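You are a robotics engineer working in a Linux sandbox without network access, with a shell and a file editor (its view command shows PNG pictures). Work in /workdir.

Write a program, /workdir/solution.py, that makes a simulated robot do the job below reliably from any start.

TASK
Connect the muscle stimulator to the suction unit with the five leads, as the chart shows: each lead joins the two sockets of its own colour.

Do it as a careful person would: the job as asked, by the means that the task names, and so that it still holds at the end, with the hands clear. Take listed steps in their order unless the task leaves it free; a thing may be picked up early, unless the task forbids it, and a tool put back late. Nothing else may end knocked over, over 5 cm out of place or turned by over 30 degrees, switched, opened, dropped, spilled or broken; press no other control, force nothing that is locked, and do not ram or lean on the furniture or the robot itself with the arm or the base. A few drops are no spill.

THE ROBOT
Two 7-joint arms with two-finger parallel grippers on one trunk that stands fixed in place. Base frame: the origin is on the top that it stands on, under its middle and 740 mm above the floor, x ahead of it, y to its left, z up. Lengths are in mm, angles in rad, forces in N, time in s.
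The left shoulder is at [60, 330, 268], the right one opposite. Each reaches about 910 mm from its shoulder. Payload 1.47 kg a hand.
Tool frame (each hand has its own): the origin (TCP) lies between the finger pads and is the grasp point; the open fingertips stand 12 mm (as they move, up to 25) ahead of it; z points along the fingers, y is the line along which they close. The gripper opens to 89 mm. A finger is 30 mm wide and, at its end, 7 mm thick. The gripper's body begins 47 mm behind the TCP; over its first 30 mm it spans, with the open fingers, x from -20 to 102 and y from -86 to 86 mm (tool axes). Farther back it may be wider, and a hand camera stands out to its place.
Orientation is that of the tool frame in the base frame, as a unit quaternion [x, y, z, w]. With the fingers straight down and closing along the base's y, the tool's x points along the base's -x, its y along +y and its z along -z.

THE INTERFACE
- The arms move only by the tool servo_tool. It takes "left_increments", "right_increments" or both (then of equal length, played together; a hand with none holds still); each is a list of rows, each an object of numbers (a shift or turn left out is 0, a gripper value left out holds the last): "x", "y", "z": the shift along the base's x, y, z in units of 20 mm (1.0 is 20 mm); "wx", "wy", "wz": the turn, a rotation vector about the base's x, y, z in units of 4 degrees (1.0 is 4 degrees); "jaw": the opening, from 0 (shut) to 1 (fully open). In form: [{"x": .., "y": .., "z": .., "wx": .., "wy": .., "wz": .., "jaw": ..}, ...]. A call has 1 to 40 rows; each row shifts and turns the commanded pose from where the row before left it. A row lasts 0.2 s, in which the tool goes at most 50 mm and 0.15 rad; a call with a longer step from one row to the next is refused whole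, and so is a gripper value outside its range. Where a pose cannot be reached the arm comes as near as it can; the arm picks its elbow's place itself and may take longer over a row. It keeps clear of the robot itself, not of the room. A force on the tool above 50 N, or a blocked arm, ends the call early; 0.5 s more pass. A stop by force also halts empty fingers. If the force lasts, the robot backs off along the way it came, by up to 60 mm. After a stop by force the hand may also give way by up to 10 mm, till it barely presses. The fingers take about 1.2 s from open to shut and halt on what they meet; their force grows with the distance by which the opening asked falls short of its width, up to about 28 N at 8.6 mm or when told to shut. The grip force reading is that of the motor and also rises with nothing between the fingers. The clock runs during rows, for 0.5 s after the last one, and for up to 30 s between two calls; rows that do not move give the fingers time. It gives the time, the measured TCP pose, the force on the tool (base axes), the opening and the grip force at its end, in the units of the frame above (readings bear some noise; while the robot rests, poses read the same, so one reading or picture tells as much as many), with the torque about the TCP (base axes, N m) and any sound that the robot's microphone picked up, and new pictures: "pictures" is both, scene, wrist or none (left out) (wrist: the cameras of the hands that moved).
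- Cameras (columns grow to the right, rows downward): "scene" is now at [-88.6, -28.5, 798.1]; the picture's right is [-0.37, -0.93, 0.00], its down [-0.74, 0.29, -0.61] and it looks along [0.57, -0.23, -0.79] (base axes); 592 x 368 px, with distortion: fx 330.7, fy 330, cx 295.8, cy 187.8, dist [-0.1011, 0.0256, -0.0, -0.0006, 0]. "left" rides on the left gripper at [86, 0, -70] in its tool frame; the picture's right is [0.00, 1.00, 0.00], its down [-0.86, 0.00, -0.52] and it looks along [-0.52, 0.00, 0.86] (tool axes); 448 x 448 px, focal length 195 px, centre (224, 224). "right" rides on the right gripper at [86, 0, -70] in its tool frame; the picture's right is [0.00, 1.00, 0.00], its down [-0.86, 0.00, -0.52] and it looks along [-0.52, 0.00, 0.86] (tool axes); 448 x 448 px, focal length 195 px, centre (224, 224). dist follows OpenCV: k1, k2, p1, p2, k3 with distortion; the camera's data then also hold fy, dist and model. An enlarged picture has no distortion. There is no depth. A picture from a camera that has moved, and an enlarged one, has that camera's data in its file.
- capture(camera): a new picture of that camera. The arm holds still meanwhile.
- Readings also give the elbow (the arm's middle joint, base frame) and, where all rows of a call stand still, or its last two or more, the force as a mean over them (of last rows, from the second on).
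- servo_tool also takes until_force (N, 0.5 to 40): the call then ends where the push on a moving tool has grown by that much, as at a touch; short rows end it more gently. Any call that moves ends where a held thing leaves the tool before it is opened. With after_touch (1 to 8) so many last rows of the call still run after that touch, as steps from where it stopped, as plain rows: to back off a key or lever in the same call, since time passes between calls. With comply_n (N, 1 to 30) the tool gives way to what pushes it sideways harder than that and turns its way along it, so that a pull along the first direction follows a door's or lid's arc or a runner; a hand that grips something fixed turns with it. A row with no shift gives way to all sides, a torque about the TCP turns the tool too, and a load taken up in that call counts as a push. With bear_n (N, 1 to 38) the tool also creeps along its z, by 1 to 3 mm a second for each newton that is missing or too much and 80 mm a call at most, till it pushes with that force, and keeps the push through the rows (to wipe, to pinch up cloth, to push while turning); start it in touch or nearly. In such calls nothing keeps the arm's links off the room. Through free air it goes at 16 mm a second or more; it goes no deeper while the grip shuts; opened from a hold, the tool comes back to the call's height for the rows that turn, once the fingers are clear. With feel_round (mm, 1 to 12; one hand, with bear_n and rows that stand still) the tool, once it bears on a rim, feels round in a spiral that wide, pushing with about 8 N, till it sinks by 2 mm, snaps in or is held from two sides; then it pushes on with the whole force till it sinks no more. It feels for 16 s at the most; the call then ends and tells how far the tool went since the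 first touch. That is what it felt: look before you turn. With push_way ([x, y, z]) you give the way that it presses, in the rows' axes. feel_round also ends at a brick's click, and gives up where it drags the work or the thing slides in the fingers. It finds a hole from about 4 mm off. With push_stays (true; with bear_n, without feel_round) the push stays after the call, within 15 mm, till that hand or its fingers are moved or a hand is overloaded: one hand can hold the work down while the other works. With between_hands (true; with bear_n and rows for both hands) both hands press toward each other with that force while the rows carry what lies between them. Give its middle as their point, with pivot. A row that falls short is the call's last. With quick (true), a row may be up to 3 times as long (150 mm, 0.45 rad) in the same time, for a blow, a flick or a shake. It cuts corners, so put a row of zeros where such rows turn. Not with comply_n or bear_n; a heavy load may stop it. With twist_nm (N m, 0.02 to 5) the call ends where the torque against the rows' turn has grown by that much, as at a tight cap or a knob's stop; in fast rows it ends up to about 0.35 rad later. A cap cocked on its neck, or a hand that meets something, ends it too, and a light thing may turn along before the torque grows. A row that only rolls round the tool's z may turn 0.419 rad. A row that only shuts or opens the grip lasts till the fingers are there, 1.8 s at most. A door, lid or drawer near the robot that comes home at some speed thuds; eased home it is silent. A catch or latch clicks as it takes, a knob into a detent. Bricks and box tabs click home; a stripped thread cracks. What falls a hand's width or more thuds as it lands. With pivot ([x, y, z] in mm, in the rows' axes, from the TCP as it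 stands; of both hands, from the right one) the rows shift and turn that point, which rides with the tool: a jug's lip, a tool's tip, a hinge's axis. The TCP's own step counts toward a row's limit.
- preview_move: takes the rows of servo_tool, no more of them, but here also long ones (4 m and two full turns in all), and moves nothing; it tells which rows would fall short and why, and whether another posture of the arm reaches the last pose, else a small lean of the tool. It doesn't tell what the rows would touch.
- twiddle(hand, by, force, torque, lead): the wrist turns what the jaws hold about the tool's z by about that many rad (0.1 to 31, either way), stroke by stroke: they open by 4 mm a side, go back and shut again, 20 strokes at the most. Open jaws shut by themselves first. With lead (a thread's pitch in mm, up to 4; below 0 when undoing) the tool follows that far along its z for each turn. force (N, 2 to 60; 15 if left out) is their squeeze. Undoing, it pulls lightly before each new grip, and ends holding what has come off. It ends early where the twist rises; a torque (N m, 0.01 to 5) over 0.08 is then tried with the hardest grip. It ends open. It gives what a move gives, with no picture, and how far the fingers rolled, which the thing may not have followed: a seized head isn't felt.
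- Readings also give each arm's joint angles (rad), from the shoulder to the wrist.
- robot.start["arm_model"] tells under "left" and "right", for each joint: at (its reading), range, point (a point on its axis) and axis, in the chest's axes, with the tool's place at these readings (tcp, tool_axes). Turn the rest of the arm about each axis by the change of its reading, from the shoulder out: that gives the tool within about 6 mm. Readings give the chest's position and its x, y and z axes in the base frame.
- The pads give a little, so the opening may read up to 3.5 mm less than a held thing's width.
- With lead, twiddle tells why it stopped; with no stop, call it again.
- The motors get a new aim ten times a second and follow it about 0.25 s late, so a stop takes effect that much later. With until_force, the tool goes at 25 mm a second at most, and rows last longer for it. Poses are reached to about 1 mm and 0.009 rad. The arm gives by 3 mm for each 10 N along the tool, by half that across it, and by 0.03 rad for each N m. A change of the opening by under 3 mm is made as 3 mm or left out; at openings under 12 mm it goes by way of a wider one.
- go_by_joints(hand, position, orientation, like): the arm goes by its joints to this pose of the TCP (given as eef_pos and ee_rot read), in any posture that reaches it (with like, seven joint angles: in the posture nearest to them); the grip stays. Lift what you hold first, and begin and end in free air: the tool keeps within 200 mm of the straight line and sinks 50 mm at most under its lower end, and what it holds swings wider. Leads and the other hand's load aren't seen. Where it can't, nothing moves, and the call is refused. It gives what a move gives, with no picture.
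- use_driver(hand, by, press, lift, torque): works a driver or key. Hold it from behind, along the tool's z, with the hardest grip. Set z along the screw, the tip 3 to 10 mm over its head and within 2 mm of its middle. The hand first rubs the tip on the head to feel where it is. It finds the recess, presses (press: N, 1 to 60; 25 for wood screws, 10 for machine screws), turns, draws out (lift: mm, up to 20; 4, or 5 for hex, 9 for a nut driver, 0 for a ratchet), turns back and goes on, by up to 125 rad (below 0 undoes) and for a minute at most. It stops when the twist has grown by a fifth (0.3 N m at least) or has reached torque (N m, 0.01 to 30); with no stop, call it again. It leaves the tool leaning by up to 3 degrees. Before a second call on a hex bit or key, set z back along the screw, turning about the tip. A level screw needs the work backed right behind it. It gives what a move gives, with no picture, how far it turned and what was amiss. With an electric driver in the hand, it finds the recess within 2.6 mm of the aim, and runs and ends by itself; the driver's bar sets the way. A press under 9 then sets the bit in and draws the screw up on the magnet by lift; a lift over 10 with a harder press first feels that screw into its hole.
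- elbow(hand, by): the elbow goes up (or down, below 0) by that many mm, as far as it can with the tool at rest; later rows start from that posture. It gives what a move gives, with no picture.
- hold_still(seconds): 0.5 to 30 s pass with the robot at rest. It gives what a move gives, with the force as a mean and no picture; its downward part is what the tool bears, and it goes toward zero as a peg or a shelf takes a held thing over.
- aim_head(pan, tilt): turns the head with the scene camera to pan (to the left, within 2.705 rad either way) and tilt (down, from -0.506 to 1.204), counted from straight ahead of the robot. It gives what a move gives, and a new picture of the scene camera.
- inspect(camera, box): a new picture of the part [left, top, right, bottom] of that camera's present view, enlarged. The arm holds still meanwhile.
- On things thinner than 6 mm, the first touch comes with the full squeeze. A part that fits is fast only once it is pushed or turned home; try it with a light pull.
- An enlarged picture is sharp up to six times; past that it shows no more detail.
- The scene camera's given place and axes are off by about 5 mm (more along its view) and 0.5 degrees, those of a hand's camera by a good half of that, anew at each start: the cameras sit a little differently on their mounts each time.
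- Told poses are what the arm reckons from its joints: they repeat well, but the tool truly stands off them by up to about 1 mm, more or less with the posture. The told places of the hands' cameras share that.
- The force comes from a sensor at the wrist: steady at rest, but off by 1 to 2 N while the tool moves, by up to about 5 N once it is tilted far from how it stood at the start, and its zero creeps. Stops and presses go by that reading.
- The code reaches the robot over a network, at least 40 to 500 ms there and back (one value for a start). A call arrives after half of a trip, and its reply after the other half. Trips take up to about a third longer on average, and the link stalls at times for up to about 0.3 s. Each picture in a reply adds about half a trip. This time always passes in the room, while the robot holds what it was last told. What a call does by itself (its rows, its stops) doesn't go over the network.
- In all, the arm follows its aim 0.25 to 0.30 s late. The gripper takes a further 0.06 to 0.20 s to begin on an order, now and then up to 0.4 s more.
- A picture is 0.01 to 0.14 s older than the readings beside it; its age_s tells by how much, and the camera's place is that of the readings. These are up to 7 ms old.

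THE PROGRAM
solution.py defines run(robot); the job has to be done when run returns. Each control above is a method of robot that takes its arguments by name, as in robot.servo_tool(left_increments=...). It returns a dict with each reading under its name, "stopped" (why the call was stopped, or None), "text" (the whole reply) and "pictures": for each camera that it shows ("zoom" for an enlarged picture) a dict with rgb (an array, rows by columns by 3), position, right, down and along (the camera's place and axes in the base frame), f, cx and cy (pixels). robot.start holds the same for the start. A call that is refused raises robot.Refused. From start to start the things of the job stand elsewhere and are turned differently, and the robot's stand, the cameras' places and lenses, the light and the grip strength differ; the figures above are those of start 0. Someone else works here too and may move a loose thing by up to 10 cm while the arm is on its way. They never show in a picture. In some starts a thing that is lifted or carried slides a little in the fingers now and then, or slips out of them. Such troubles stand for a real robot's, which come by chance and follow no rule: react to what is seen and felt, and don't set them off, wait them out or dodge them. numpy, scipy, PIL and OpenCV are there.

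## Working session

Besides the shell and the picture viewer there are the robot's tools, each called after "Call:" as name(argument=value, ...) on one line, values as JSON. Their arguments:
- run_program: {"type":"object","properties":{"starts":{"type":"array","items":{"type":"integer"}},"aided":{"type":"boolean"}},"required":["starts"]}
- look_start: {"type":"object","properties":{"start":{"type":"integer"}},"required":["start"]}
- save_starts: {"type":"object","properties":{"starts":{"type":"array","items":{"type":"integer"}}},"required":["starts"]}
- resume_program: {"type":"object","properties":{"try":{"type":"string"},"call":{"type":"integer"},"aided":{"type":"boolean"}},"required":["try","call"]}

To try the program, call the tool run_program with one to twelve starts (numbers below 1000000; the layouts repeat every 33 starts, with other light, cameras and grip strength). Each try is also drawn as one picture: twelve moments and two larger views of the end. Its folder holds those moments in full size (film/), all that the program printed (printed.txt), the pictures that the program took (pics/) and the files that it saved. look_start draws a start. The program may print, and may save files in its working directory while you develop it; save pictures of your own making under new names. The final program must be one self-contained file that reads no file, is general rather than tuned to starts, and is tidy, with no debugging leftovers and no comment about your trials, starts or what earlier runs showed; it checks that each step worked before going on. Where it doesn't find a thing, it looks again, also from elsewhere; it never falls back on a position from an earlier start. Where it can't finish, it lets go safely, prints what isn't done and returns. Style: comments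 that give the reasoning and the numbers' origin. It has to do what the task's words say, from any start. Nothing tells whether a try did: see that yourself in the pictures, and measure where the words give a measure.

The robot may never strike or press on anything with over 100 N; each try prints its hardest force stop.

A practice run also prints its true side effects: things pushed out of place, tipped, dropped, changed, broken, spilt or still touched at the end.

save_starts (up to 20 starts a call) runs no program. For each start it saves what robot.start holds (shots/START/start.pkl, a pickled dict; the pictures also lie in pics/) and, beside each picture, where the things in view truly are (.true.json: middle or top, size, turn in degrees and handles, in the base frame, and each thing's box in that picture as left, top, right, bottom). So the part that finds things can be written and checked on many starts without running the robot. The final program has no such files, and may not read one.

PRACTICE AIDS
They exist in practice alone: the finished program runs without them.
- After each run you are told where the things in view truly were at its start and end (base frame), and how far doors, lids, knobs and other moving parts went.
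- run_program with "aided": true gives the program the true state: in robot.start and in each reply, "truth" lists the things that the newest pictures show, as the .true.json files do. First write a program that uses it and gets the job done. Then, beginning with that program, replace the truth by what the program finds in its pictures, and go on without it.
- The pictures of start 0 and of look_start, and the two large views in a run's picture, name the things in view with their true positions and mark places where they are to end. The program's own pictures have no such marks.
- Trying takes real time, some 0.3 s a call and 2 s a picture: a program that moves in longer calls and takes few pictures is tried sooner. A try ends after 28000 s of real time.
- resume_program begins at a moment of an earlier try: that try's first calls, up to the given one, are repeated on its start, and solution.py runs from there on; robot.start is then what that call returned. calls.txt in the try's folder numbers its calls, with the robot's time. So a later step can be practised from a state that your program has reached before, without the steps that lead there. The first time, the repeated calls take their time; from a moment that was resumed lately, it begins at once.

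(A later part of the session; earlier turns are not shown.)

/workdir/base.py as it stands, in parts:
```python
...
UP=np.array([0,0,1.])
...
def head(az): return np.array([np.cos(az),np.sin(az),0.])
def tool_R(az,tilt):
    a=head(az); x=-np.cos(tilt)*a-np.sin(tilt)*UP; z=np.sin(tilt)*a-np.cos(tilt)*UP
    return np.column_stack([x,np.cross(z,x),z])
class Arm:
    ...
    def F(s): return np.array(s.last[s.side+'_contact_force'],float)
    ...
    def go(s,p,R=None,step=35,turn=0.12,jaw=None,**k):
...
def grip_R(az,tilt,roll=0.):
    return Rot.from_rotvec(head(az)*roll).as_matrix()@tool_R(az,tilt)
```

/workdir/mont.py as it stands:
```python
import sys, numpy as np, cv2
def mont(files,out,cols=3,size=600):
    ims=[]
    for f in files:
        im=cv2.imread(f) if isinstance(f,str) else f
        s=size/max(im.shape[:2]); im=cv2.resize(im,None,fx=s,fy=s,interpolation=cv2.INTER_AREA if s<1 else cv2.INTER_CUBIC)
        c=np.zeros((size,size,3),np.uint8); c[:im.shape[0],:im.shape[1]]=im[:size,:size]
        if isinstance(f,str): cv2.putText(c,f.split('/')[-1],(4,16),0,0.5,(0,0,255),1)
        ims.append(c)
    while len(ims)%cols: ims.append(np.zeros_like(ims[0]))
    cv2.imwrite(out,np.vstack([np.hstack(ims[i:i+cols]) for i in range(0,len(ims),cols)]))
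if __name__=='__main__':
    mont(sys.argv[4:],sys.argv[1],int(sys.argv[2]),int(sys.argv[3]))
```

Call:
run_program(starts=[0], aided=true)

```text
start 0: the program ran to its end; ended at 40 s after 45 calls; force stops 0; side effects: none; picture: runs/009_start0/film.png
truly, at the start (base frame, mm): red lead middle [484.0, -297.0, 13.0]; red plug middle [258.0, -328.0, 17.0], turned 98.0 degrees; red plug middle [711.0, -267.0, 17.0], turned 99.0 degrees; yellow lead middle [476.0, -236.0, 13.0]; yellow plug middle [250.0, -266.0, 17.0], turned 98.0 degrees; yellow plug middle [703.0, -205.0, 17.0], turned -83.0 degrees; blue lead middle [489.0, -329.0, 13.0]; blue plug middle [262.0, -359.0, 17.0], turned 100.0 degrees; blue plug middle [715.0, -298.0, 17.0], turned -83.0 degrees; green lead middle [472.0, -205.0, 13.0]; green plug middle [245.0, -236.0, 17.0], turned 98.0 degrees; green plug middle [699.0, -175.0, 17.0], turned -83.0 degrees; black lead middle [480.0, -266.0, 13.0]; black plug middle [254.0, -297.0, 17.0], turned 101.0 degrees; black plug middle [707.0, -236.0, 17.0], turned -83.0 degrees; wiring chart middle [420.0, 122.0, 133.0], turned -11.0 degrees
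truly, at the end (base frame, mm): red lead middle [484.0, -297.0, 13.0]; red plug middle [258.0, -328.0, 17.0], turned 98.0 degrees; red plug middle [711.0, -267.0, 17.0], turned -83.0 degrees; yellow lead middle [476.0, -236.0, 13.0]; yellow plug middle [250.0, -266.0, 17.0], turned 98.0 degrees; yellow plug middle [703.0, -205.0, 17.0], turned -85.0 degrees; blue lead middle [489.0, -328.0, 13.0]; blue plug middle [262.0, -358.0, 17.0], turned 98.0 degrees; green lead middle [472.0, -205.0, 13.0]; green plug middle [245.0, -236.0, 17.0], turned 98.0 degrees; green plug middle [699.0, -175.0, 17.0], turned -83.0 degrees; black lead middle [513.0, -244.0, 25.0]; black plug middle [431.0, -181.0, 49.0], turned 172.0 degrees; black plug middle [710.0, -240.0, 17.0], turned -104.0 degrees; electrotherapy board middle [472.0, -207.0, 5.0], turned 8.0 degrees; muscle stimulator middle [331.0, -127.0, 59.0], turned 12.0 degrees
23043807 1.16558287 1.56956867] [-0.6  0.2 -0.1] 14.8
    [([253.0, -296.0, 17.0], -82.0, 90)] taken
go err [-0.5  1.3 -0.4] [-0.14  0.08  0.07] F [-0.7, 0.6, -0.4] w 14.1  t 16.1 []
    [([253.0, -296.0, 67.0], -82.0, 90)] taken
go err [-0.1  1.8 -0.8] [-0.02  0.14 -0.07] F [-0.1, 0.3, -0.1] w 14.1  t 19.8 []
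    [([437.0, -249.0, 68.0], -172.0, 90)] taken
go err [-0.1  1.9 -0.3] [-0.11  0.19  0.1 ] F [-0.1, 0.0, 0.0] w 14.1  t 22.4 []
    [([431.0, -207.0, 49.0], -172.0, 90)] taken
go err [-0.2  1.7 -0.9] [-0.02  0.12  0.09] F [-0.1, 0.1, 0.0] w 14.1  t 23.5 []
       [-0.02, -0.01, -0.01] -4.3
go err [ 0.1  2.3 -1.2] [-0.02  0.12  0.09] F [-0.3, -0.2, 0.0] w 14.1  t 24.5 []
       [0.0, -0.04, -0.01] -1.7
go err [ 0.4  2.  -0.2] [-0.02  0.14 -0.07] F [0.5, -1.0, 0.0] w 14.1  t 25.4 []
       [-0.04, -0.01, -0.02] -0.0
go err [0.2 0.4 0. ] [-0.1   0.05 -0.08] F [0.5, -2.8, 0.3] w 14.1  t 26.4 []
       [-0.08, 0.0, -0.01] 0.3
go err [ 0.5 -1.6 -0.2] [-0.2   0.14 -0.16] F [-1.3, -6.8, 2.3] w 14.1  t 27.2 []
       [-0.16, 0.05, 0.06] 0.3
go err [ 0.4 -3.1  0.2] [-0.43  0.21 -0.22] F [-1.5, -10.9, 1.5] w 14.1  t 28.0 []
       [-0.2, 0.04, 0.07] 0.9
go err [-0.5 -2.2 -0.3] [-0.37  0.29 -0.14] F [-1.7, -8.8, 2.2] w 14.1  t 29.2 []
       [-0.12, 0.03, 0.08] 3.9
go err [-0.3 -3.6 -0.2] [-0.45  0.36 -0.13] F [-1.8, -12.1, 1.2] w 14.1  t 30.0 []
       [-0.26, 0.01, 0.08] 4.5
go err [ 0.3 -4.2 -0.2] [-0.53  0.28 -0.14] F [-1.8, -12.9, 1.3] w 14.1  t 30.8 []
       [-0.28, 0.01, 0.1] 5.8
go err [ 0.5 -4.6  0.1] [-0.6   0.21 -0.31] F [-0.3, -12.6, 1.0] w 14.1  t 31.8 []
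       [-0.3, 0.02, 0.06] 7.3
go err [ 0.9 -4.6 -0.4] [-0.6   0.23 -0.47] F [-1.0, -13.4, 2.1] w 14.1  t 32.8 []
       [-0.27, 0.0, 0.07] 9.3
go err [ 1.5 -4.7  0.4] [-0.51 -0.   -0.5 ] F [0.7, -12.7, 0.9] w 14.1  t 33.6 []
       [-0.28, -0.03, 0.02] 11.1
go err [ 1.6 -4.9 -0.2] [-0.43 -0.07 -0.59] F [1.8, -12.7, 1.5] w 14.1  t 34.5 []
       [-0.3, -0.03, -0.01] 12.9
go err [ 2.1 -5.   0.1] [-0.58 -0.09 -0.51] F [1.6, -13.5, 1.9] w 14.1  t 35.3 []
       [-0.31, -0.02, 0.02] 14.8
go err [ 2.8 -0.6  0.4] [-0.31 -0.34 -0.3 ] F [4.9, -5.9, -1.0] w 14.1  t 36.1 []
       [-0.18, -0.12, 0.0] 21.0
go err [ 3.  -2.6  0.4] [-0.41 -0.26 -0.37] F [3.5, -8.8, 0.1] w 14.1  t 37.2 []
       [-0.19, -0.11, 0.02] 21.0
    [([431.0, -181.0, 49.0], 169.0, 92)] taken
[0.0, 0.2, -0.1]
go err [-0.9  2.1 -0.7] [ 0.07 -0.07 -0.27] F [-0.1, -0.2, 0.0] w 24.8  t 40.2 []
    [([431.0, -181.0, 49.0], 172.0, 91)] taken
```

```bash
cd /workdir; head -12 runs/009_start0/printed.txt | cut -c1-200; P=runs/009_start0/pics; F=($(ls $P/*.png | tail -n +4)); echo ${#F[@]}; python3 mont.py v/m.png 4 448 ${F[0]} ${F[1]} ${F[2]} ${F[3]} ${F[5]} ${F[7]} ${F[8]} ${F[9]} ${F[10]} ${F[12]} ${F[15]} ${F[16]}
```

```text
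go err [0.2 1.7 0.9] [-0.01  0.16  0.17] F [-0.2, 0.4, 0.2] w 23.7  t 3.6 []
go err [0.1 0.9 0.5] [-0.22 -0.15  0.2 ] F [0.0, 0.2, 0.1] w 23.7  t 7.0 []
    [([254.0, -297.0, 17.0], 101.0, 90)] taken
go err [-1.   1.4  0.1] [-0.25 -0.04  0.08] F [0.1, -0.1, -0.1] w 23.7  t 10.6 []
    [([254.0, -297.0, 17.0], 101.0, 90)] taken
go err [0.4 1.2 4.9] [-0.25 -0.04  0.08] F [0.1, 0.3, 0.2] w 23.7 stopped in row 6 (right hand): the force on the tool changed by as muc t 12.6 []
[0.43043807 1.16558287 0.86956867]
go err [ 0.2  1.2 -0.2] [-0.25 -0.04  0.08] F [-0.4, 0.5, -0.2] w 23.7  t 13.4 []
[0.23043807 1.16558287 1.66956867]
14.1 28.3 [0.23043807 1.16558287 1.56956867] [-0.6  0.2 -0.1] 14.8
    [([253.0, -296.0, 17.0], -82.0, 90)] taken
go err [-0.5  1.3 -0.4] [-0.14  0.08  0.07] F [-0.7, 0.6, -0.4] w 14.1  t 16.1 []
18
```

View /workdir/v/m.png

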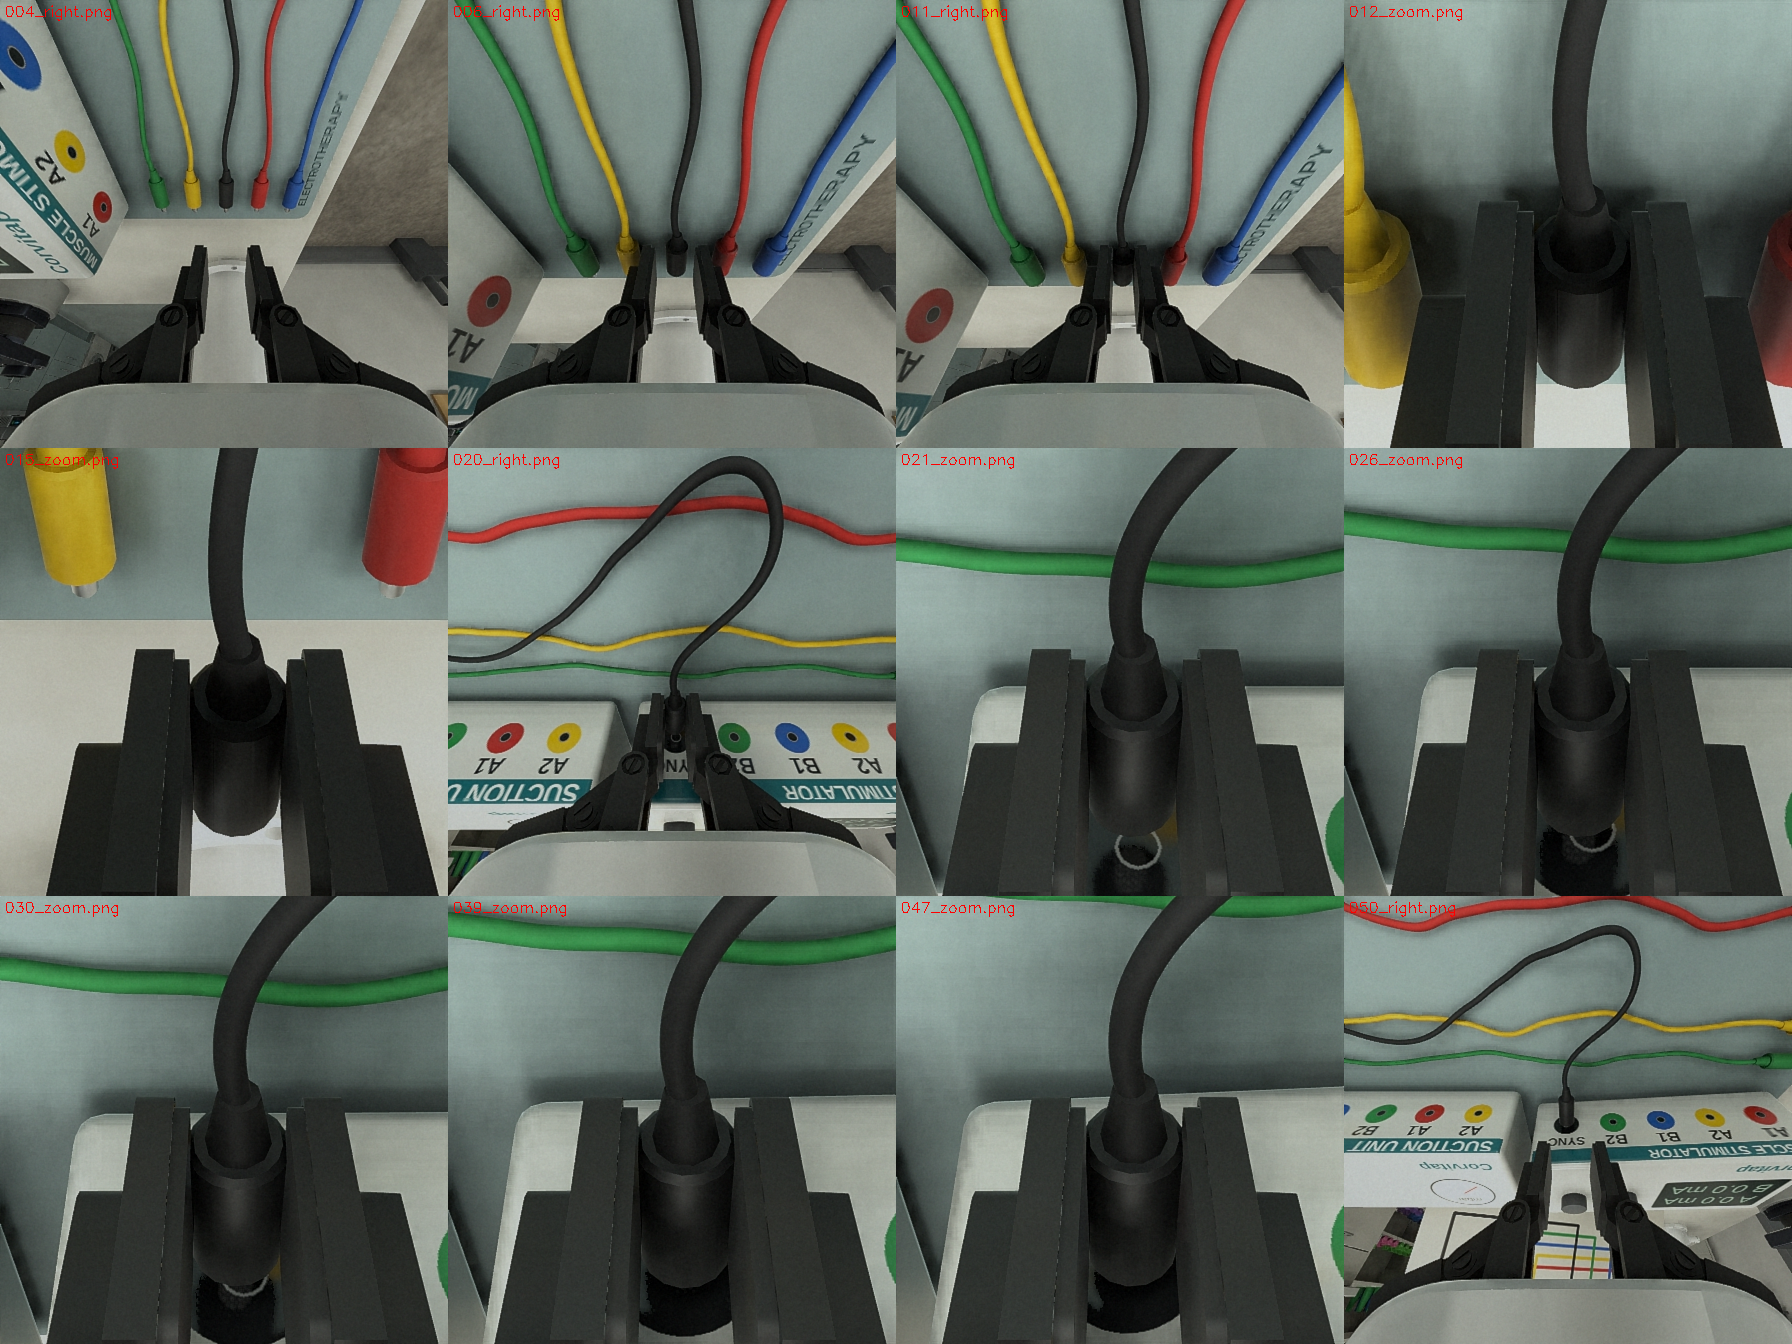

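```bash
cd /workdir; cat base.py > solution.py; cat >> solution.py <<'E'
def run(robot):
    A=Arm(robot); L=Arm(robot,'left')
    yaw=np.radians(7.7); U=head(yaw); V=head(yaw+np.pi/2)
    O=np.array([472.,-207,0])
    B=lambda u,v,z:O+u*U+v*V+z*UP
    out=[]
    def snap(box=None,name='black plug',cam='right'):
        r=robot.capture(camera=cam) if box is None else robot.inspect(camera=cam,box=box)
        r['tool']=(A.p,A.R); out.append(r)
        if box is None: print('   ',[(t['centre'],t['yaw'],t['tilt']) for t in r['truth'] if t['name'] in (name,'muscle stimulator')])
        return r
    RL=grip_R(yaw,np.radians(5),np.radians(-12))
    print(RL[:,2])
    L.go(L.cp+20*UP,jaw=0)
    L.go(B(-125,150,380),RL); L.go(B(-125,125,220),RL); snap(cam='left')
    L.go(B(-125,122,95)-25*RL[:,2]+15*UP,RL,until_force=5)
    L.go(L.cp-20*UP,RL,step=2,until_force=4)
    r=L.run([{}]*8,bear_n=30,push_way=[0,0,-1],push_stays=True); print(r['text'][-200:],r['left_contact_force'],r['left_eef_pos'],r['left_joint angles'],r['left_elbow'])
    A.go(B(0,-120,200),tool_R(yaw+np.pi/2,0),jaw=24)
    tau=np.radians(15)
    R=tool_R(yaw+np.pi,tau)
    c=np.array([254.,-297,17]); a=-U
    corner=c+a*(14-3-30*np.cos(tau))-6*UP
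    g=corner-15*R[:,0]-25*R[:,2]
    A.go(g+80*UP,R)
    A.go(g+8*UP,R,until_force=5)
    r=A.go(g-4*UP,R,step=2,until_force=4); print(A.p-g)
    A.go(A.cp+0.5*UP,R); print(A.p-g)
    r=A.run([{'jaw':0.}]); print(r['right_width'],r['right_grip_force'],A.p-g,A.F,r['t'])
    off=R.T@(c+24*a-A.p)
    A.go(A.cp+50*UP,R)
    R=tool_R(yaw+np.pi/2,tau)
    T=lambda d,dz=0:B(-40.5,35+d,49+dz)-R@off
    A.go(T(-50,20),R); snap()
    A.go(T(-8),R,until_force=5); snap(); snap([187,213,261,287])
    for i in range(24):
        r=A.go(T(-3+i),R,step=1); print('      ',r['right_ft_torque'],'depth',round((A.p-T(0))@V,1),'F',round(A.F@V,1),r['left_contact_force'],r['left_eef_pos'])
        if np.linalg.norm(r['right_contact_force'])>33: break
    snap(); snap([187,213,261,287])
    for i in range(14):
        r=A.go(A.cp-V,R,step=1); print('      depth',round((A.p-T(0))@V,1),'F',round(A.F@V,1))
        if A.F@V>3: break
    r=A.run([{'jaw':0.28}]); print(r['right_contact_force'])
    A.go(A.cp+60*UP-15*V,R); snap(); snap([187,170,261,244])
    A.go(B(-40,20,130),tool_R(yaw+np.pi/2,-0.4)); snap([150,100,300,250]); snap(cam='scene')
    pickle.dump(out,open('out.pkl','wb'))
E
```

```text
(no output)
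```

Call:
run_program(starts=[0], aided=true)

```text
start 0: the program ran to its end; ended at 74 s after 66 calls; force stops 0; side effects: es stim is still touched; picture: runs/010_start0/film.png
truly, at the start (base frame, mm): red lead middle [484.0, -297.0, 13.0]; red plug middle [258.0, -328.0, 17.0], turned 98.0 degrees; red plug middle [711.0, -267.0, 17.0], turned 99.0 degrees; yellow lead middle [476.0, -236.0, 13.0]; yellow plug middle [250.0, -266.0, 17.0], turned 98.0 degrees; yellow plug middle [703.0, -205.0, 17.0], turned -83.0 degrees; blue lead middle [489.0, -329.0, 13.0]; blue plug middle [262.0, -359.0, 17.0], turned 100.0 degrees; blue plug middle [715.0, -298.0, 17.0], turned -83.0 degrees; green lead middle [472.0, -205.0, 13.0]; green plug middle [245.0, -236.0, 17.0], turned 98.0 degrees; green plug middle [699.0, -175.0, 17.0], turned -83.0 degrees; black lead middle [480.0, -266.0, 13.0]; black plug middle [254.0, -297.0, 17.0], turned 101.0 degrees; black plug middle [707.0, -236.0, 17.0], turned -83.0 degrees; wiring chart middle [420.0, 122.0, 133.0], turned -11.0 degrees
truly, at the end (base frame, mm): red lead middle [485.0, -297.0, 13.0]; red plug middle [259.0, -329.0, 17.0], turned -82.0 degrees; red plug middle [712.0, -267.0, 17.0], turned 102.0 degrees; yellow lead middle [477.0, -236.0, 13.0]; yellow plug middle [251.0, -268.0, 17.0], turned 98.0 degrees; yellow plug middle [704.0, -206.0, 17.0], turned 114.0 degrees; blue lead middle [490.0, -329.0, 13.0]; blue plug middle [263.0, -360.0, 17.0], turned -82.0 degrees; blue plug middle [716.0, -298.0, 17.0], turned 102.0 degrees; green lead middle [473.0, -205.0, 13.0]; green plug middle [246.0, -237.0, 17.0], turned -82.0 degrees; black lead middle [513.0, -250.0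, 24.0]; black plug middle [429.0, -193.0, 49.0], turned 173.0 degrees; black plug middle [711.0, -242.0, 17.0], turned -102.0 degrees; muscle stimulator middle [333.0, -136.0, 59.0], turned 8.0 degrees; electrotherapy board middle [474.0, -208.0, 5.0], turned 8.0 degrees
0.2 -9.4 -0.1] [-0.95  0.38 -0.53] F [-3.2, -22.3, 3.7] w 14.1  t 56.2 []
       [-0.47, 0.08, 0.18] depth 8.6 F -21.7 [-5.1, 11.0, 29.1] [331.0, -99.7, 121.3]
go err [  0.2 -10.3  -0.1] [-1.02  0.32 -0.7 ] F [-1.8, -22.4, 2.9] w 14.1  t 57.1 []
       [-0.56, 0.06, 0.14] depth 8.8 F -22.0 [-5.2, 11.2, 29.4] [331.0, -99.7, 121.3]
go err [  0.4 -11.2   0. ] [-1.1   0.23 -0.71] F [-2.7, -24.3, 3.3] w 14.1  t 58.1 []
       [-0.57, 0.03, 0.15] depth 8.9 F -23.7 [-5.0, 11.3, 29.4] [331.0, -99.7, 121.3]
    [([429.0, -193.0, 49.0], 175.0, 92), ([711.0, -242.0, 17.0], -102.0, 90), ([332.0, -136.0, 59.0], 8.0, 0)]
go err [  0.3 -10.1   0. ] [-1.1   0.23 -0.71] F [-2.5, -24.5, 3.5] w 14.1  t 59.1 []
      depth 9.0 F -23.9
go err [ 0.1 -9.1  0. ] [-1.02  0.3  -0.54] F [-3.0, -21.7, 3.2] w 14.1  t 60.0 []
      depth 9.0 F -21.1
go err [-0.  -8.1  0. ] [-1.02  0.3  -0.54] F [-2.3, -20.1, 3.0] w 14.1  t 60.8 []
      depth 9.0 F -19.6
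go err [-0.1 -7.1  0. ] [-0.94  0.22 -0.55] F [-1.6, -18.2, 2.8] w 14.1  t 61.6 []
      depth 9.0 F -17.8
go err [-0.2 -6.1  0. ] [-0.77  0.21 -0.39] F [-2.4, -16.0, 3.0] w 14.1  t 62.4 []
      depth 8.9 F -15.5
go err [-0.4 -5.2 -0.1] [-0.77  0.21 -0.39] F [-1.3, -13.8, 2.1] w 14.1  t 63.2 []
      depth 8.9 F -13.5
go err [-0.4 -4.3 -0.1] [-0.6   0.21 -0.31] F [-1.9, -11.8, 2.4] w 14.1  t 64.0 []
      depth 8.8 F -11.4
go err [-0.6 -3.3 -0.1] [-0.53  0.3  -0.3 ] F [-1.5, -9.7, 2.2] w 14.1  t 64.8 []
      depth 8.8 F -9.4
go err [-0.6 -2.4 -0.2] [-0.44  0.2  -0.15] F [-1.9, -7.3, 2.4] w 14.1  t 65.7 []
      depth 8.7 F -7.0
go err [-0.8 -1.4 -0.2] [-0.34  0.12 -0.07] F [-0.8, -5.5, 1.9] w 14.1  t 66.5 []
      depth 8.7 F -5.3
go err [-0.9 -0.5 -0.2] [-0.34  0.12 -0.07] F [-1.1, -5.5, 1.8] w 14.1  t 67.3 []
      depth 8.6 F -5.3
go err [-0.9  0.5 -0.3] [-0.18  0.11  0.09] F [-1.8, -3.2, 2.3] w 14.1  t 68.1 []
      depth 8.6 F -2.9
go err [-1.1  1.4 -0.3] [-0.11  0.19  0.1 ] F [-1.0, -0.6, 2.1] w 14.1  t 68.9 []
      depth 8.5 F -0.5
go err [-1.2  2.3 -0.3] [0.05 0.2  0.1 ] F [-0.4, 2.5, 0.5] w 14.1  t 69.7 []
      depth 8.4 F 2.5
[0.2, 0.1, -0.1]
go err [-1.6  0.6 -1.1] [-0.02  0.12  0.09] F [-0.2, 0.1, -0.1] w 24.8  t 71.9 []
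    [([429.0, -193.0, 49.0], 172.0, 93), ([711.0, -242.0, 17.0], -102.0, 90), ([333.0, -136.0, 59.0], 8.0, 0)]
go err [-0.7  0.8 -0.4] [ 0.05 -0.28 -0.11] F [-0.3, 0.5, -0.1] w 24.8  t 74.0 []
    [([429.0, -193.0, 49.0], 173.0, 93), ([711.0, -242.0, 17.0], -102.0, 90), ([333.0, -136.0, 59.0], 8.0, 0)]
```

```bash
cd /workdir; sed -n 1,12p runs/010_start0/printed.txt | cut -c1-260; grep depth runs/010_start0/printed.txt | head -24 | cut -c1-120;  P=runs/010_start0/pics; F=($(ls $P/*.png | tail -n +4)); echo ${#F[@]}; python3 mont.py v/m.png 3 448 ${F[0]} ${F[3]} ${F[5]} ${F[7]} ${F[8]} ${F[9]}
```

```text
[ 0.11412117 -0.19357529 -0.97442545]
go err [-0.3 -0.2  0.5] [ 0.   -0.11  0.  ] F [0.3, -0.1, 0.2] w 44.8  t 0.8 []
go err [ 1.4 -0.2  0.3] [0.23 0.2  0.31] F [0.1, 0.2, 0.2] w 0.0  t 4.2 []
go err [1.5 0.1 0.8] [0.02 0.06 0.2 ] F [0.1, -0.2, 0.5] w 0.0  t 5.8 []
    [([254.0, -297.0, 17.0], 101.0, 90), ([707.0, -236.0, 17.0], -83.0, 90), ([332.0, -135.0, 59.0], 8.0, 0)]
go err [ 0.7 -0.1 -0.4] [0.12 0.18 0.19] F [0.0, -0.1, 0.1] w 0.0  t 10.0 []
go err [ 1.  -0.4  7. ] [0.12 0.18 0.19] F [-0.2, 0.2, 1.1] w 0.0 stopped in row 9 (left hand): the force on the tool changed by as much t 12.4 []
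ints allow a turn about the tool's z of: [0.873, -5.76]
chest position: [-0.2, 0.1, 268.1]
chest axes: [[1.0, 0.0, 0.0003], [0.0, 1.0, -0.0001], [-0.0003, 0.0001, 1.0]]
head pan, tilt: [-0.379, 0.916] [-6.4, 13.0, 30.4] [330.3, -98.6, 121.2] [1.702, 0.188, -0.7, 2.271, 0.283, 0.52, -2.203] [81.0, 232.0, 547.9]
go err [0.3 1.1 1. ] [-0.17  0.15  0.17] F [-0.5, -0.3, 0.4] w 24.3  t 18.2 []
       [0.0, -0.02, -0.01] depth -2.4 F 0.0 [-5.6, 11.2, 29.6] [330.7, -99.6, 121.3]
       [-0.01, 0.0, -0.02] depth -1.1 F -0.6 [-5.9, 11.6, 29.9] [330.7, -99.7, 121.3]
       [-0.02, 0.0, 0.01] depth -0.7 F -1.8 [-5.6, 11.2, 29.5] [330.7, -99.7, 121.3]
       [-0.09, -0.01, 0.0] depth -0.2 F -3.1 [-5.8, 11.2, 29.5] [330.7, -99.7, 121.3]
       [-0.02, 0.06, 0.05] depth -0.2 F -5.9 [-5.6, 11.1, 29.4] [330.7, -99.7, 121.3]
       [-0.11, 0.06, 0.08] depth -0.2 F -7.5 [-5.6, 10.9, 29.5] [330.7, -99.8, 121.3]
       [-0.22, 0.01, 0.07] depth -0.2 F -9.6 [-5.6, 11.0, 29.5] [330.8, -99.8, 121.3]
       [-0.22, 0.08, 0.1] depth -0.1 F -11.9 [-5.5, 10.9, 29.4] [330.8, -99.8, 121.3]
       [-0.23, 0.04, 0.07] depth 0.3 F -11.8 [-5.3, 11.0, 29.3] [330.8, -99.8, 121.3]
       [-0.18, 0.04, 0.1] depth 3.1 F -8.7 [-5.4, 10.7, 29.1] [330.8, -99.8, 121.3]
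       [-0.21, 0.06, 0.11] depth 3.3 F -11.4 [-5.3, 10.9, 29.3] [330.8, -99.8, 121.3]
       [-0.18, 0.01, 0.1] depth 3.3 F -11.6 [-5.5, 11.1, 29.3] [330.8, -99.8, 121.3]
       [-0.27, 0.04, 0.08] depth 3.8 F -13.6 [-5.4, 11.1, 29.5] [330.8, -99.8, 121.3]
       [-0.28, 0.06, 0.12] depth 4.3 F -15.4 [-5.1, 10.9, 29.5] [330.9, -99.8, 121.3]
       [-0.35, 0.07, 0.14] depth 4.3 F -15.7 [-5.1, 10.9, 29.4] [330.9, -99.8, 121.3]
       [-0.32, 0.09, 0.16] depth 4.6 F -17.6 [-5.3, 11.1, 29.2] [330.9, -99.8, 121.3]
       [-0.28, 0.07, 0.13] depth 8.0 F -13.9 [-5.1, 10.9, 29.4] [330.9, -99.8, 121.3]
       [-0.3, 0.03, 0.09] depth 8.5 F -15.0 [-5.2, 11.2, 29.4] [330.9, -99.8, 121.3]
       [-0.37, 0.06, 0.12] depth 8.5 F -15.6 [-5.2, 11.0, 29.1] [330.9, -99.8, 121.3]
       [-0.37, 0.09, 0.16] depth 8.5 F -17.4 [-5.1, 11.1, 29.0] [330.9, -99.8, 121.3]
       [-0.44, 0.04, 0.13] depth 8.7 F -19.8 [-5.3, 11.0, 29.2] [331.0, -99.7, 121.3]
       [-0.47, 0.08, 0.18] depth 8.6 F -21.7 [-5.1, 11.0, 29.1] [331.0, -99.7, 121.3]
       [-0.56, 0.06, 0.14] depth 8.8 F -22.0 [-5.2, 11.2, 29.4] [331.0, -99.7, 121.3]
       [-0.57, 0.03, 0.15] depth 8.9 F -23.7 [-5.0, 11.3, 29.4] [331.0, -99.7, 121.3]
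10
```

View /workdir/v/m.png

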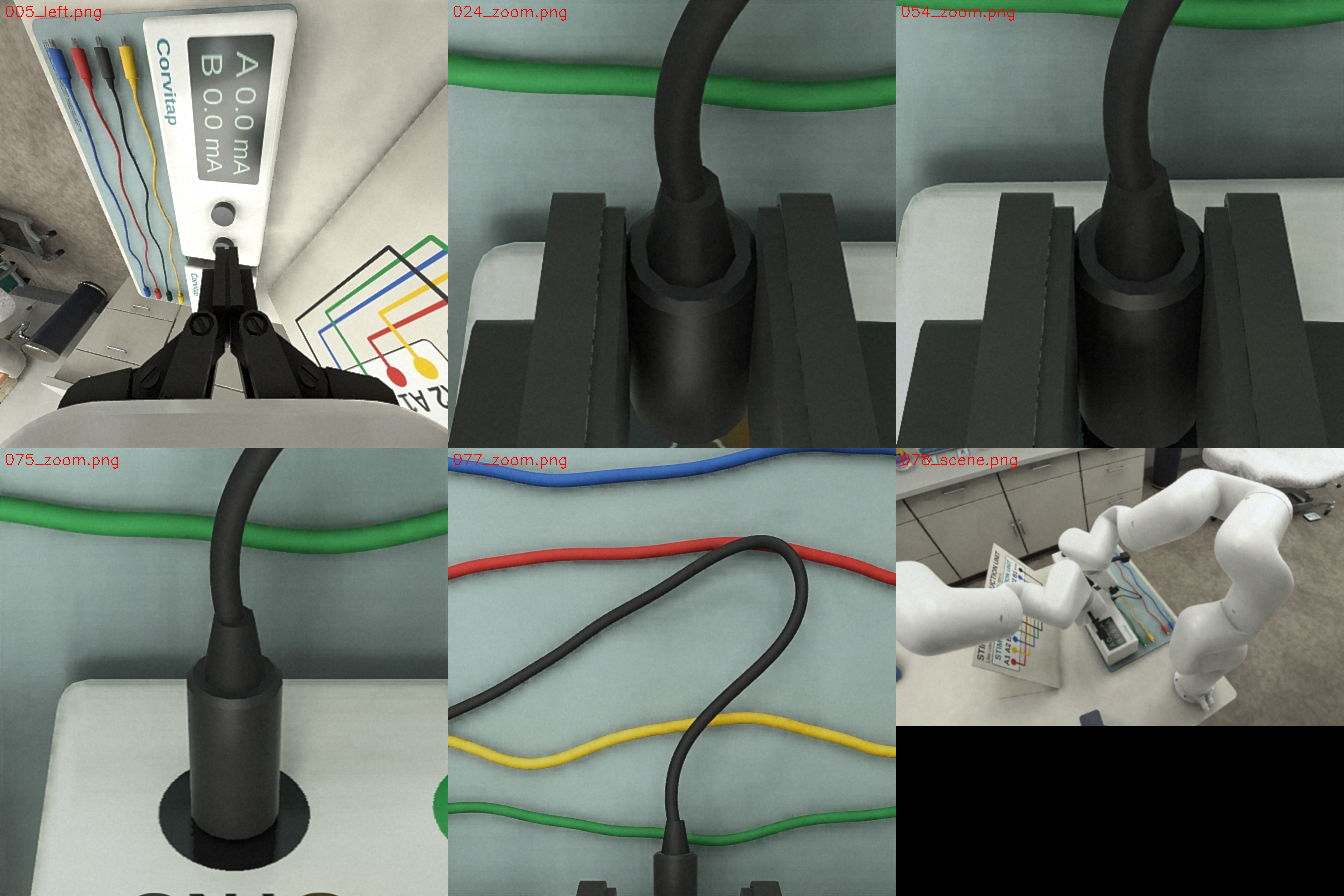

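```bash
cd /workdir; sed -n 15,21p runs/010_start0/calls.txt; cat base.py > solution.py; cat >> solution.py <<'E'
def run(robot):
    import io, contextlib
    A=Arm(robot)
    yaw=np.radians(7.7); U=head(yaw); V=head(yaw+np.pi/2)
    P0=A.p+4*V; R=A.R
    def go(*a,**k):
        with contextlib.redirect_stdout(io.StringIO()): return A.go(*a,**k)
    def rel(): return np.round([(A.p-P0)@U,(A.p-P0)@V,(A.p-P0)@UP],1)
    def F(): return np.round([A.F@U,A.F@V,A.F@UP],1)
    def out():
        A.cp=A.p; fs=[]
        for i in range(12):
            go(A.cp-3*V,step=3); fs.append(F()[1])
            if rel()[1]<-2: break
        print('   out',np.round(fs,1).tolist(),rel())
    def settle(p):
        go(p)
        for i in range(2):
            e=p-A.p
            if np.linalg.norm(e)>0.4: go(A.cp+e)
    for du,dz in [(0,0),(1.5,0),(-1.5,0),(0,1.5),(0,-1.5),(3,0),(-3,0),(0,3),(0,-3)]:
        settle(P0+du*U+dz*UP); print(du,dz,rel())
        r=go(A.cp+30*V,step=2,until_force=25); print('   ',rel(),F(),r['stopped'] is not None,r['right_width'])
        out()
    for du,dz in [(0,0),(3,0),(-2,-2)]:
        settle(P0+du*U+dz*UP); print('feel',du,dz,rel()); t=A.last['t']
        r=A.run([{}]*10,bear_n=28,push_way=list(map(float,V)),feel_round=4); print('   ',rel(),F(),r['stopped'],r['t']-t,[l for l in r['text'].split('\n') if not l.startswith(('left','right_','right j','t:','chest','head'))])
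        out()
E
```

```text
15 33.4 s servo_tool
16 33.5 s capture
17 36.0 s servo_tool
18 36.2 s capture
19 36.3 s inspect
20 38.2 s servo_tool
21 39.0 s servo_tool
```

Call:
resume_program(try="runs/010_start0", call=17)

```text
start 0: the program ran to its end; ended at 179 s after 126 calls; force stops 4, the hardest at 50 N; side effects: es black a is still touched; picture: runs/011_start0/film.png
truly, at the start (base frame, mm): red lead middle [484.0, -297.0, 13.0]; red plug middle [258.0, -328.0, 17.0], turned 98.0 degrees; red plug middle [711.0, -267.0, 17.0], turned 99.0 degrees; yellow lead middle [476.0, -236.0, 13.0]; yellow plug middle [250.0, -266.0, 17.0], turned 98.0 degrees; yellow plug middle [703.0, -205.0, 17.0], turned -83.0 degrees; blue lead middle [489.0, -329.0, 13.0]; blue plug middle [262.0, -359.0, 17.0], turned 100.0 degrees; blue plug middle [715.0, -298.0, 17.0], turned -83.0 degrees; green lead middle [472.0, -205.0, 13.0]; green plug middle [245.0, -236.0, 17.0], turned 98.0 degrees; green plug middle [699.0, -175.0, 17.0], turned -83.0 degrees; black lead middle [480.0, -266.0, 13.0]; black plug middle [254.0, -297.0, 17.0], turned 101.0 degrees; black plug middle [707.0, -236.0, 17.0], turned -83.0 degrees; wiring chart middle [420.0, 122.0, 133.0], turned -11.0 degrees
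truly, at the end (base frame, mm): red lead middle [486.0, -298.0, 13.0]; red plug middle [260.0, -331.0, 17.0], turned 99.0 degrees; red plug middle [713.0, -268.0, 17.0], turned 101.0 degrees; yellow lead middle [477.0, -237.0, 13.0]; yellow plug middle [251.0, -270.0, 17.0], turned 99.0 degrees; yellow plug middle [704.0, -207.0, 17.0], turned 103.0 degrees; blue lead middle [490.0, -329.0, 13.0]; blue plug middle [264.0, -362.0, 17.0], turned -81.0 degrees; green lead middle [473.0, -205.0, 13.0]; green plug middle [247.0, -239.0, 17.0], turned -81.0 degrees; green plug middle [700.0, -176.0, 17.0], turned 98.0 degrees; black lead middle [517.0, -248.0, 29.0]; black plug middle [429.0, -182.0, 49.0], turned -93.0 degrees; muscle stimulator middle [334.0, -101.0, 59.0], turned 28.0 degrees; electrotherapy board middle [474.0, -209.0, 5.0], turned 8.0 degrees; suction unit middle [591.0, -102.0, 59.0], turned 8.0 degrees
14.1
   out [6.1, 10.1, 13.2, 0.2, 0.0, 0.2] [-2.  -4.  -0.5]
0 1.5 [0.1 0.1 0.9]
    [-0.6 14.8  1.5] [ 0.1 -0.9 -0.6] True 14.1
   out [4.5, 10.6, 13.1, 0.0, -0.0, 0.4] [ 0.1 -3.1  1.5]
0 -1.5 [ 0.1  0.  -2.3]
    [-0.3  9.7 -1.3] [-0.2  0.2 -0.2] True 14.1
   out [0.1, 0.2, 0.3, 0.3] [-0.2 -2.5 -1.8]
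3 0 [ 3.5 -0.2 -0.7]
    [ 2.7 14.2  0.2] [ 0.1 -0.3 -0.3] True 14.1
   out [0.1, 0.1, 0.3, 0.2, 0.4, 0.2] [ 3.2 -4.4  0. ]
-3 0 [-2.8 -0.6 -0.1]
    [-3.4 14.   0.4] [ 0.2 -0.5 -0.2] True 14.1
   out [0.6, 0.1, 0.2, 0.3, 0.3, 0.4] [-2.8 -3.8  0.3]
0 3 [ 0.1 -0.1  2.7]
    [ 0.3 15.8  3.5] [ 0.2  0.4 -0.4] True 14.1
   out [0.6, 0.3, 0.3, 0.2, 0.3, 0.5] [-0.4 -2.5  2.8]
0 -3 [-0.1 -0.5 -3.5]
    [-1.  16.2 -1.3] [0.  1.  0.3] True 14.1
   out [0.0, 0.4, 0.5, 0.6, 0.4, 0.6, 0.5] [-1.1 -5.1 -3.5]
feel 0 0 [ 0.1 -0.3  0. ]
    [-0.1 16.8  0.1] [-0.   0.4 -0.6] stopped in row 8 (right hand): the force on the tool passed its limit at 50 N (the readings are from after the stop); the commanded pose is now the measured one 2.200000000000017 ['stops so far: 1, the hardest at 50 N', 'stopped in row 8 (right hand): the force on the tool passed its limit at 50 N (the readings are from after the stop); the commanded pose is now the measured one']
   out [0.7, 0.5, 0.5, 0.7, 0.7, 0.4, 0.6] [-0.3 -4.8  0. ]
feel 3 0 [ 3.8  0.4 -0.3]
    [14.4 78.3 18.6] [-0.1  0.3 -0.1] stopped in row 10 (right hand): the force on the tool passed its limit at 50 N (the readings are from after the stop); the commanded pose is now the measured one 8.299999999999983 ['the right tool went since the first touch: [2.8, 61.3, 16.9]', 'stops so far: 2, the hardest at 50 N', 'stopped in row 10 (right hand): the force on the tool passed its limit at 50 N (the readings are from after the stop); the commanded pose is now the measured one']
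   out [-0.2, 0.5, 0.5, 0.4, 0.6, 0.4, 0.8, 0.8, 0.3, 0.2, 0.4, 0.5] [16.4 40.3 19.8]
feel -2 -2 [-1.3  0.1 -2.2]
    [-0.  73.6 -0.9] [ 0.2  0.3 -0.5] stopped in row 10 (right hand): the force on the tool passed its limit at 50 N (the readings are from after the stop); the commanded pose is now the measured one 6.0 ['the right tool went since the first touch: [-0.1, 2.6, -0.1]', 'stops so far: 4, the hardest at 50 N', 'stopped in row 10 (right hand): the force on the tool passed its limit at 50 N (the readings are from after the stop); the commanded pose is now the measured one']
   out [0.7, 0.8, 0.6, 0.5, 0.6, 0.7, 0.4, 0.6, 0.7, 0.6, 0.7, 0.5] [-0.1 37.  -0.5]
```

```bash
cd /workdir; head -10 runs/011_start0/printed.txt | cut -c1-200
```

```text
0 0 [ 0.3  0.2 -0.1]
    [-1.1 11.6  1. ] [-2.5  0.6  1. ] True 14.1
   out [4.9, 11.1, 13.7, 0.2, 0.1] [-0.  -3.5  0.3]
1.5 0 [1.  0.2 0.2]
    [-1.  11.7  0.1] [-2.7 -0.3  2.3] True 14.1
   out [3.4, 9.4, 15.5, 17.8, 0.4] [ 1.  -3.5 -0.2]
-1.5 0 [-2.1 -0.4  0.3]
    [-1.1 14.1  0.8] [-0.3 -0.8  1.8] True 14.1
   out [6.1, 10.1, 13.2, 0.2, 0.0, 0.2] [-2.  -4.  -0.5]
0 1.5 [0.1 0.1 0.9]
```

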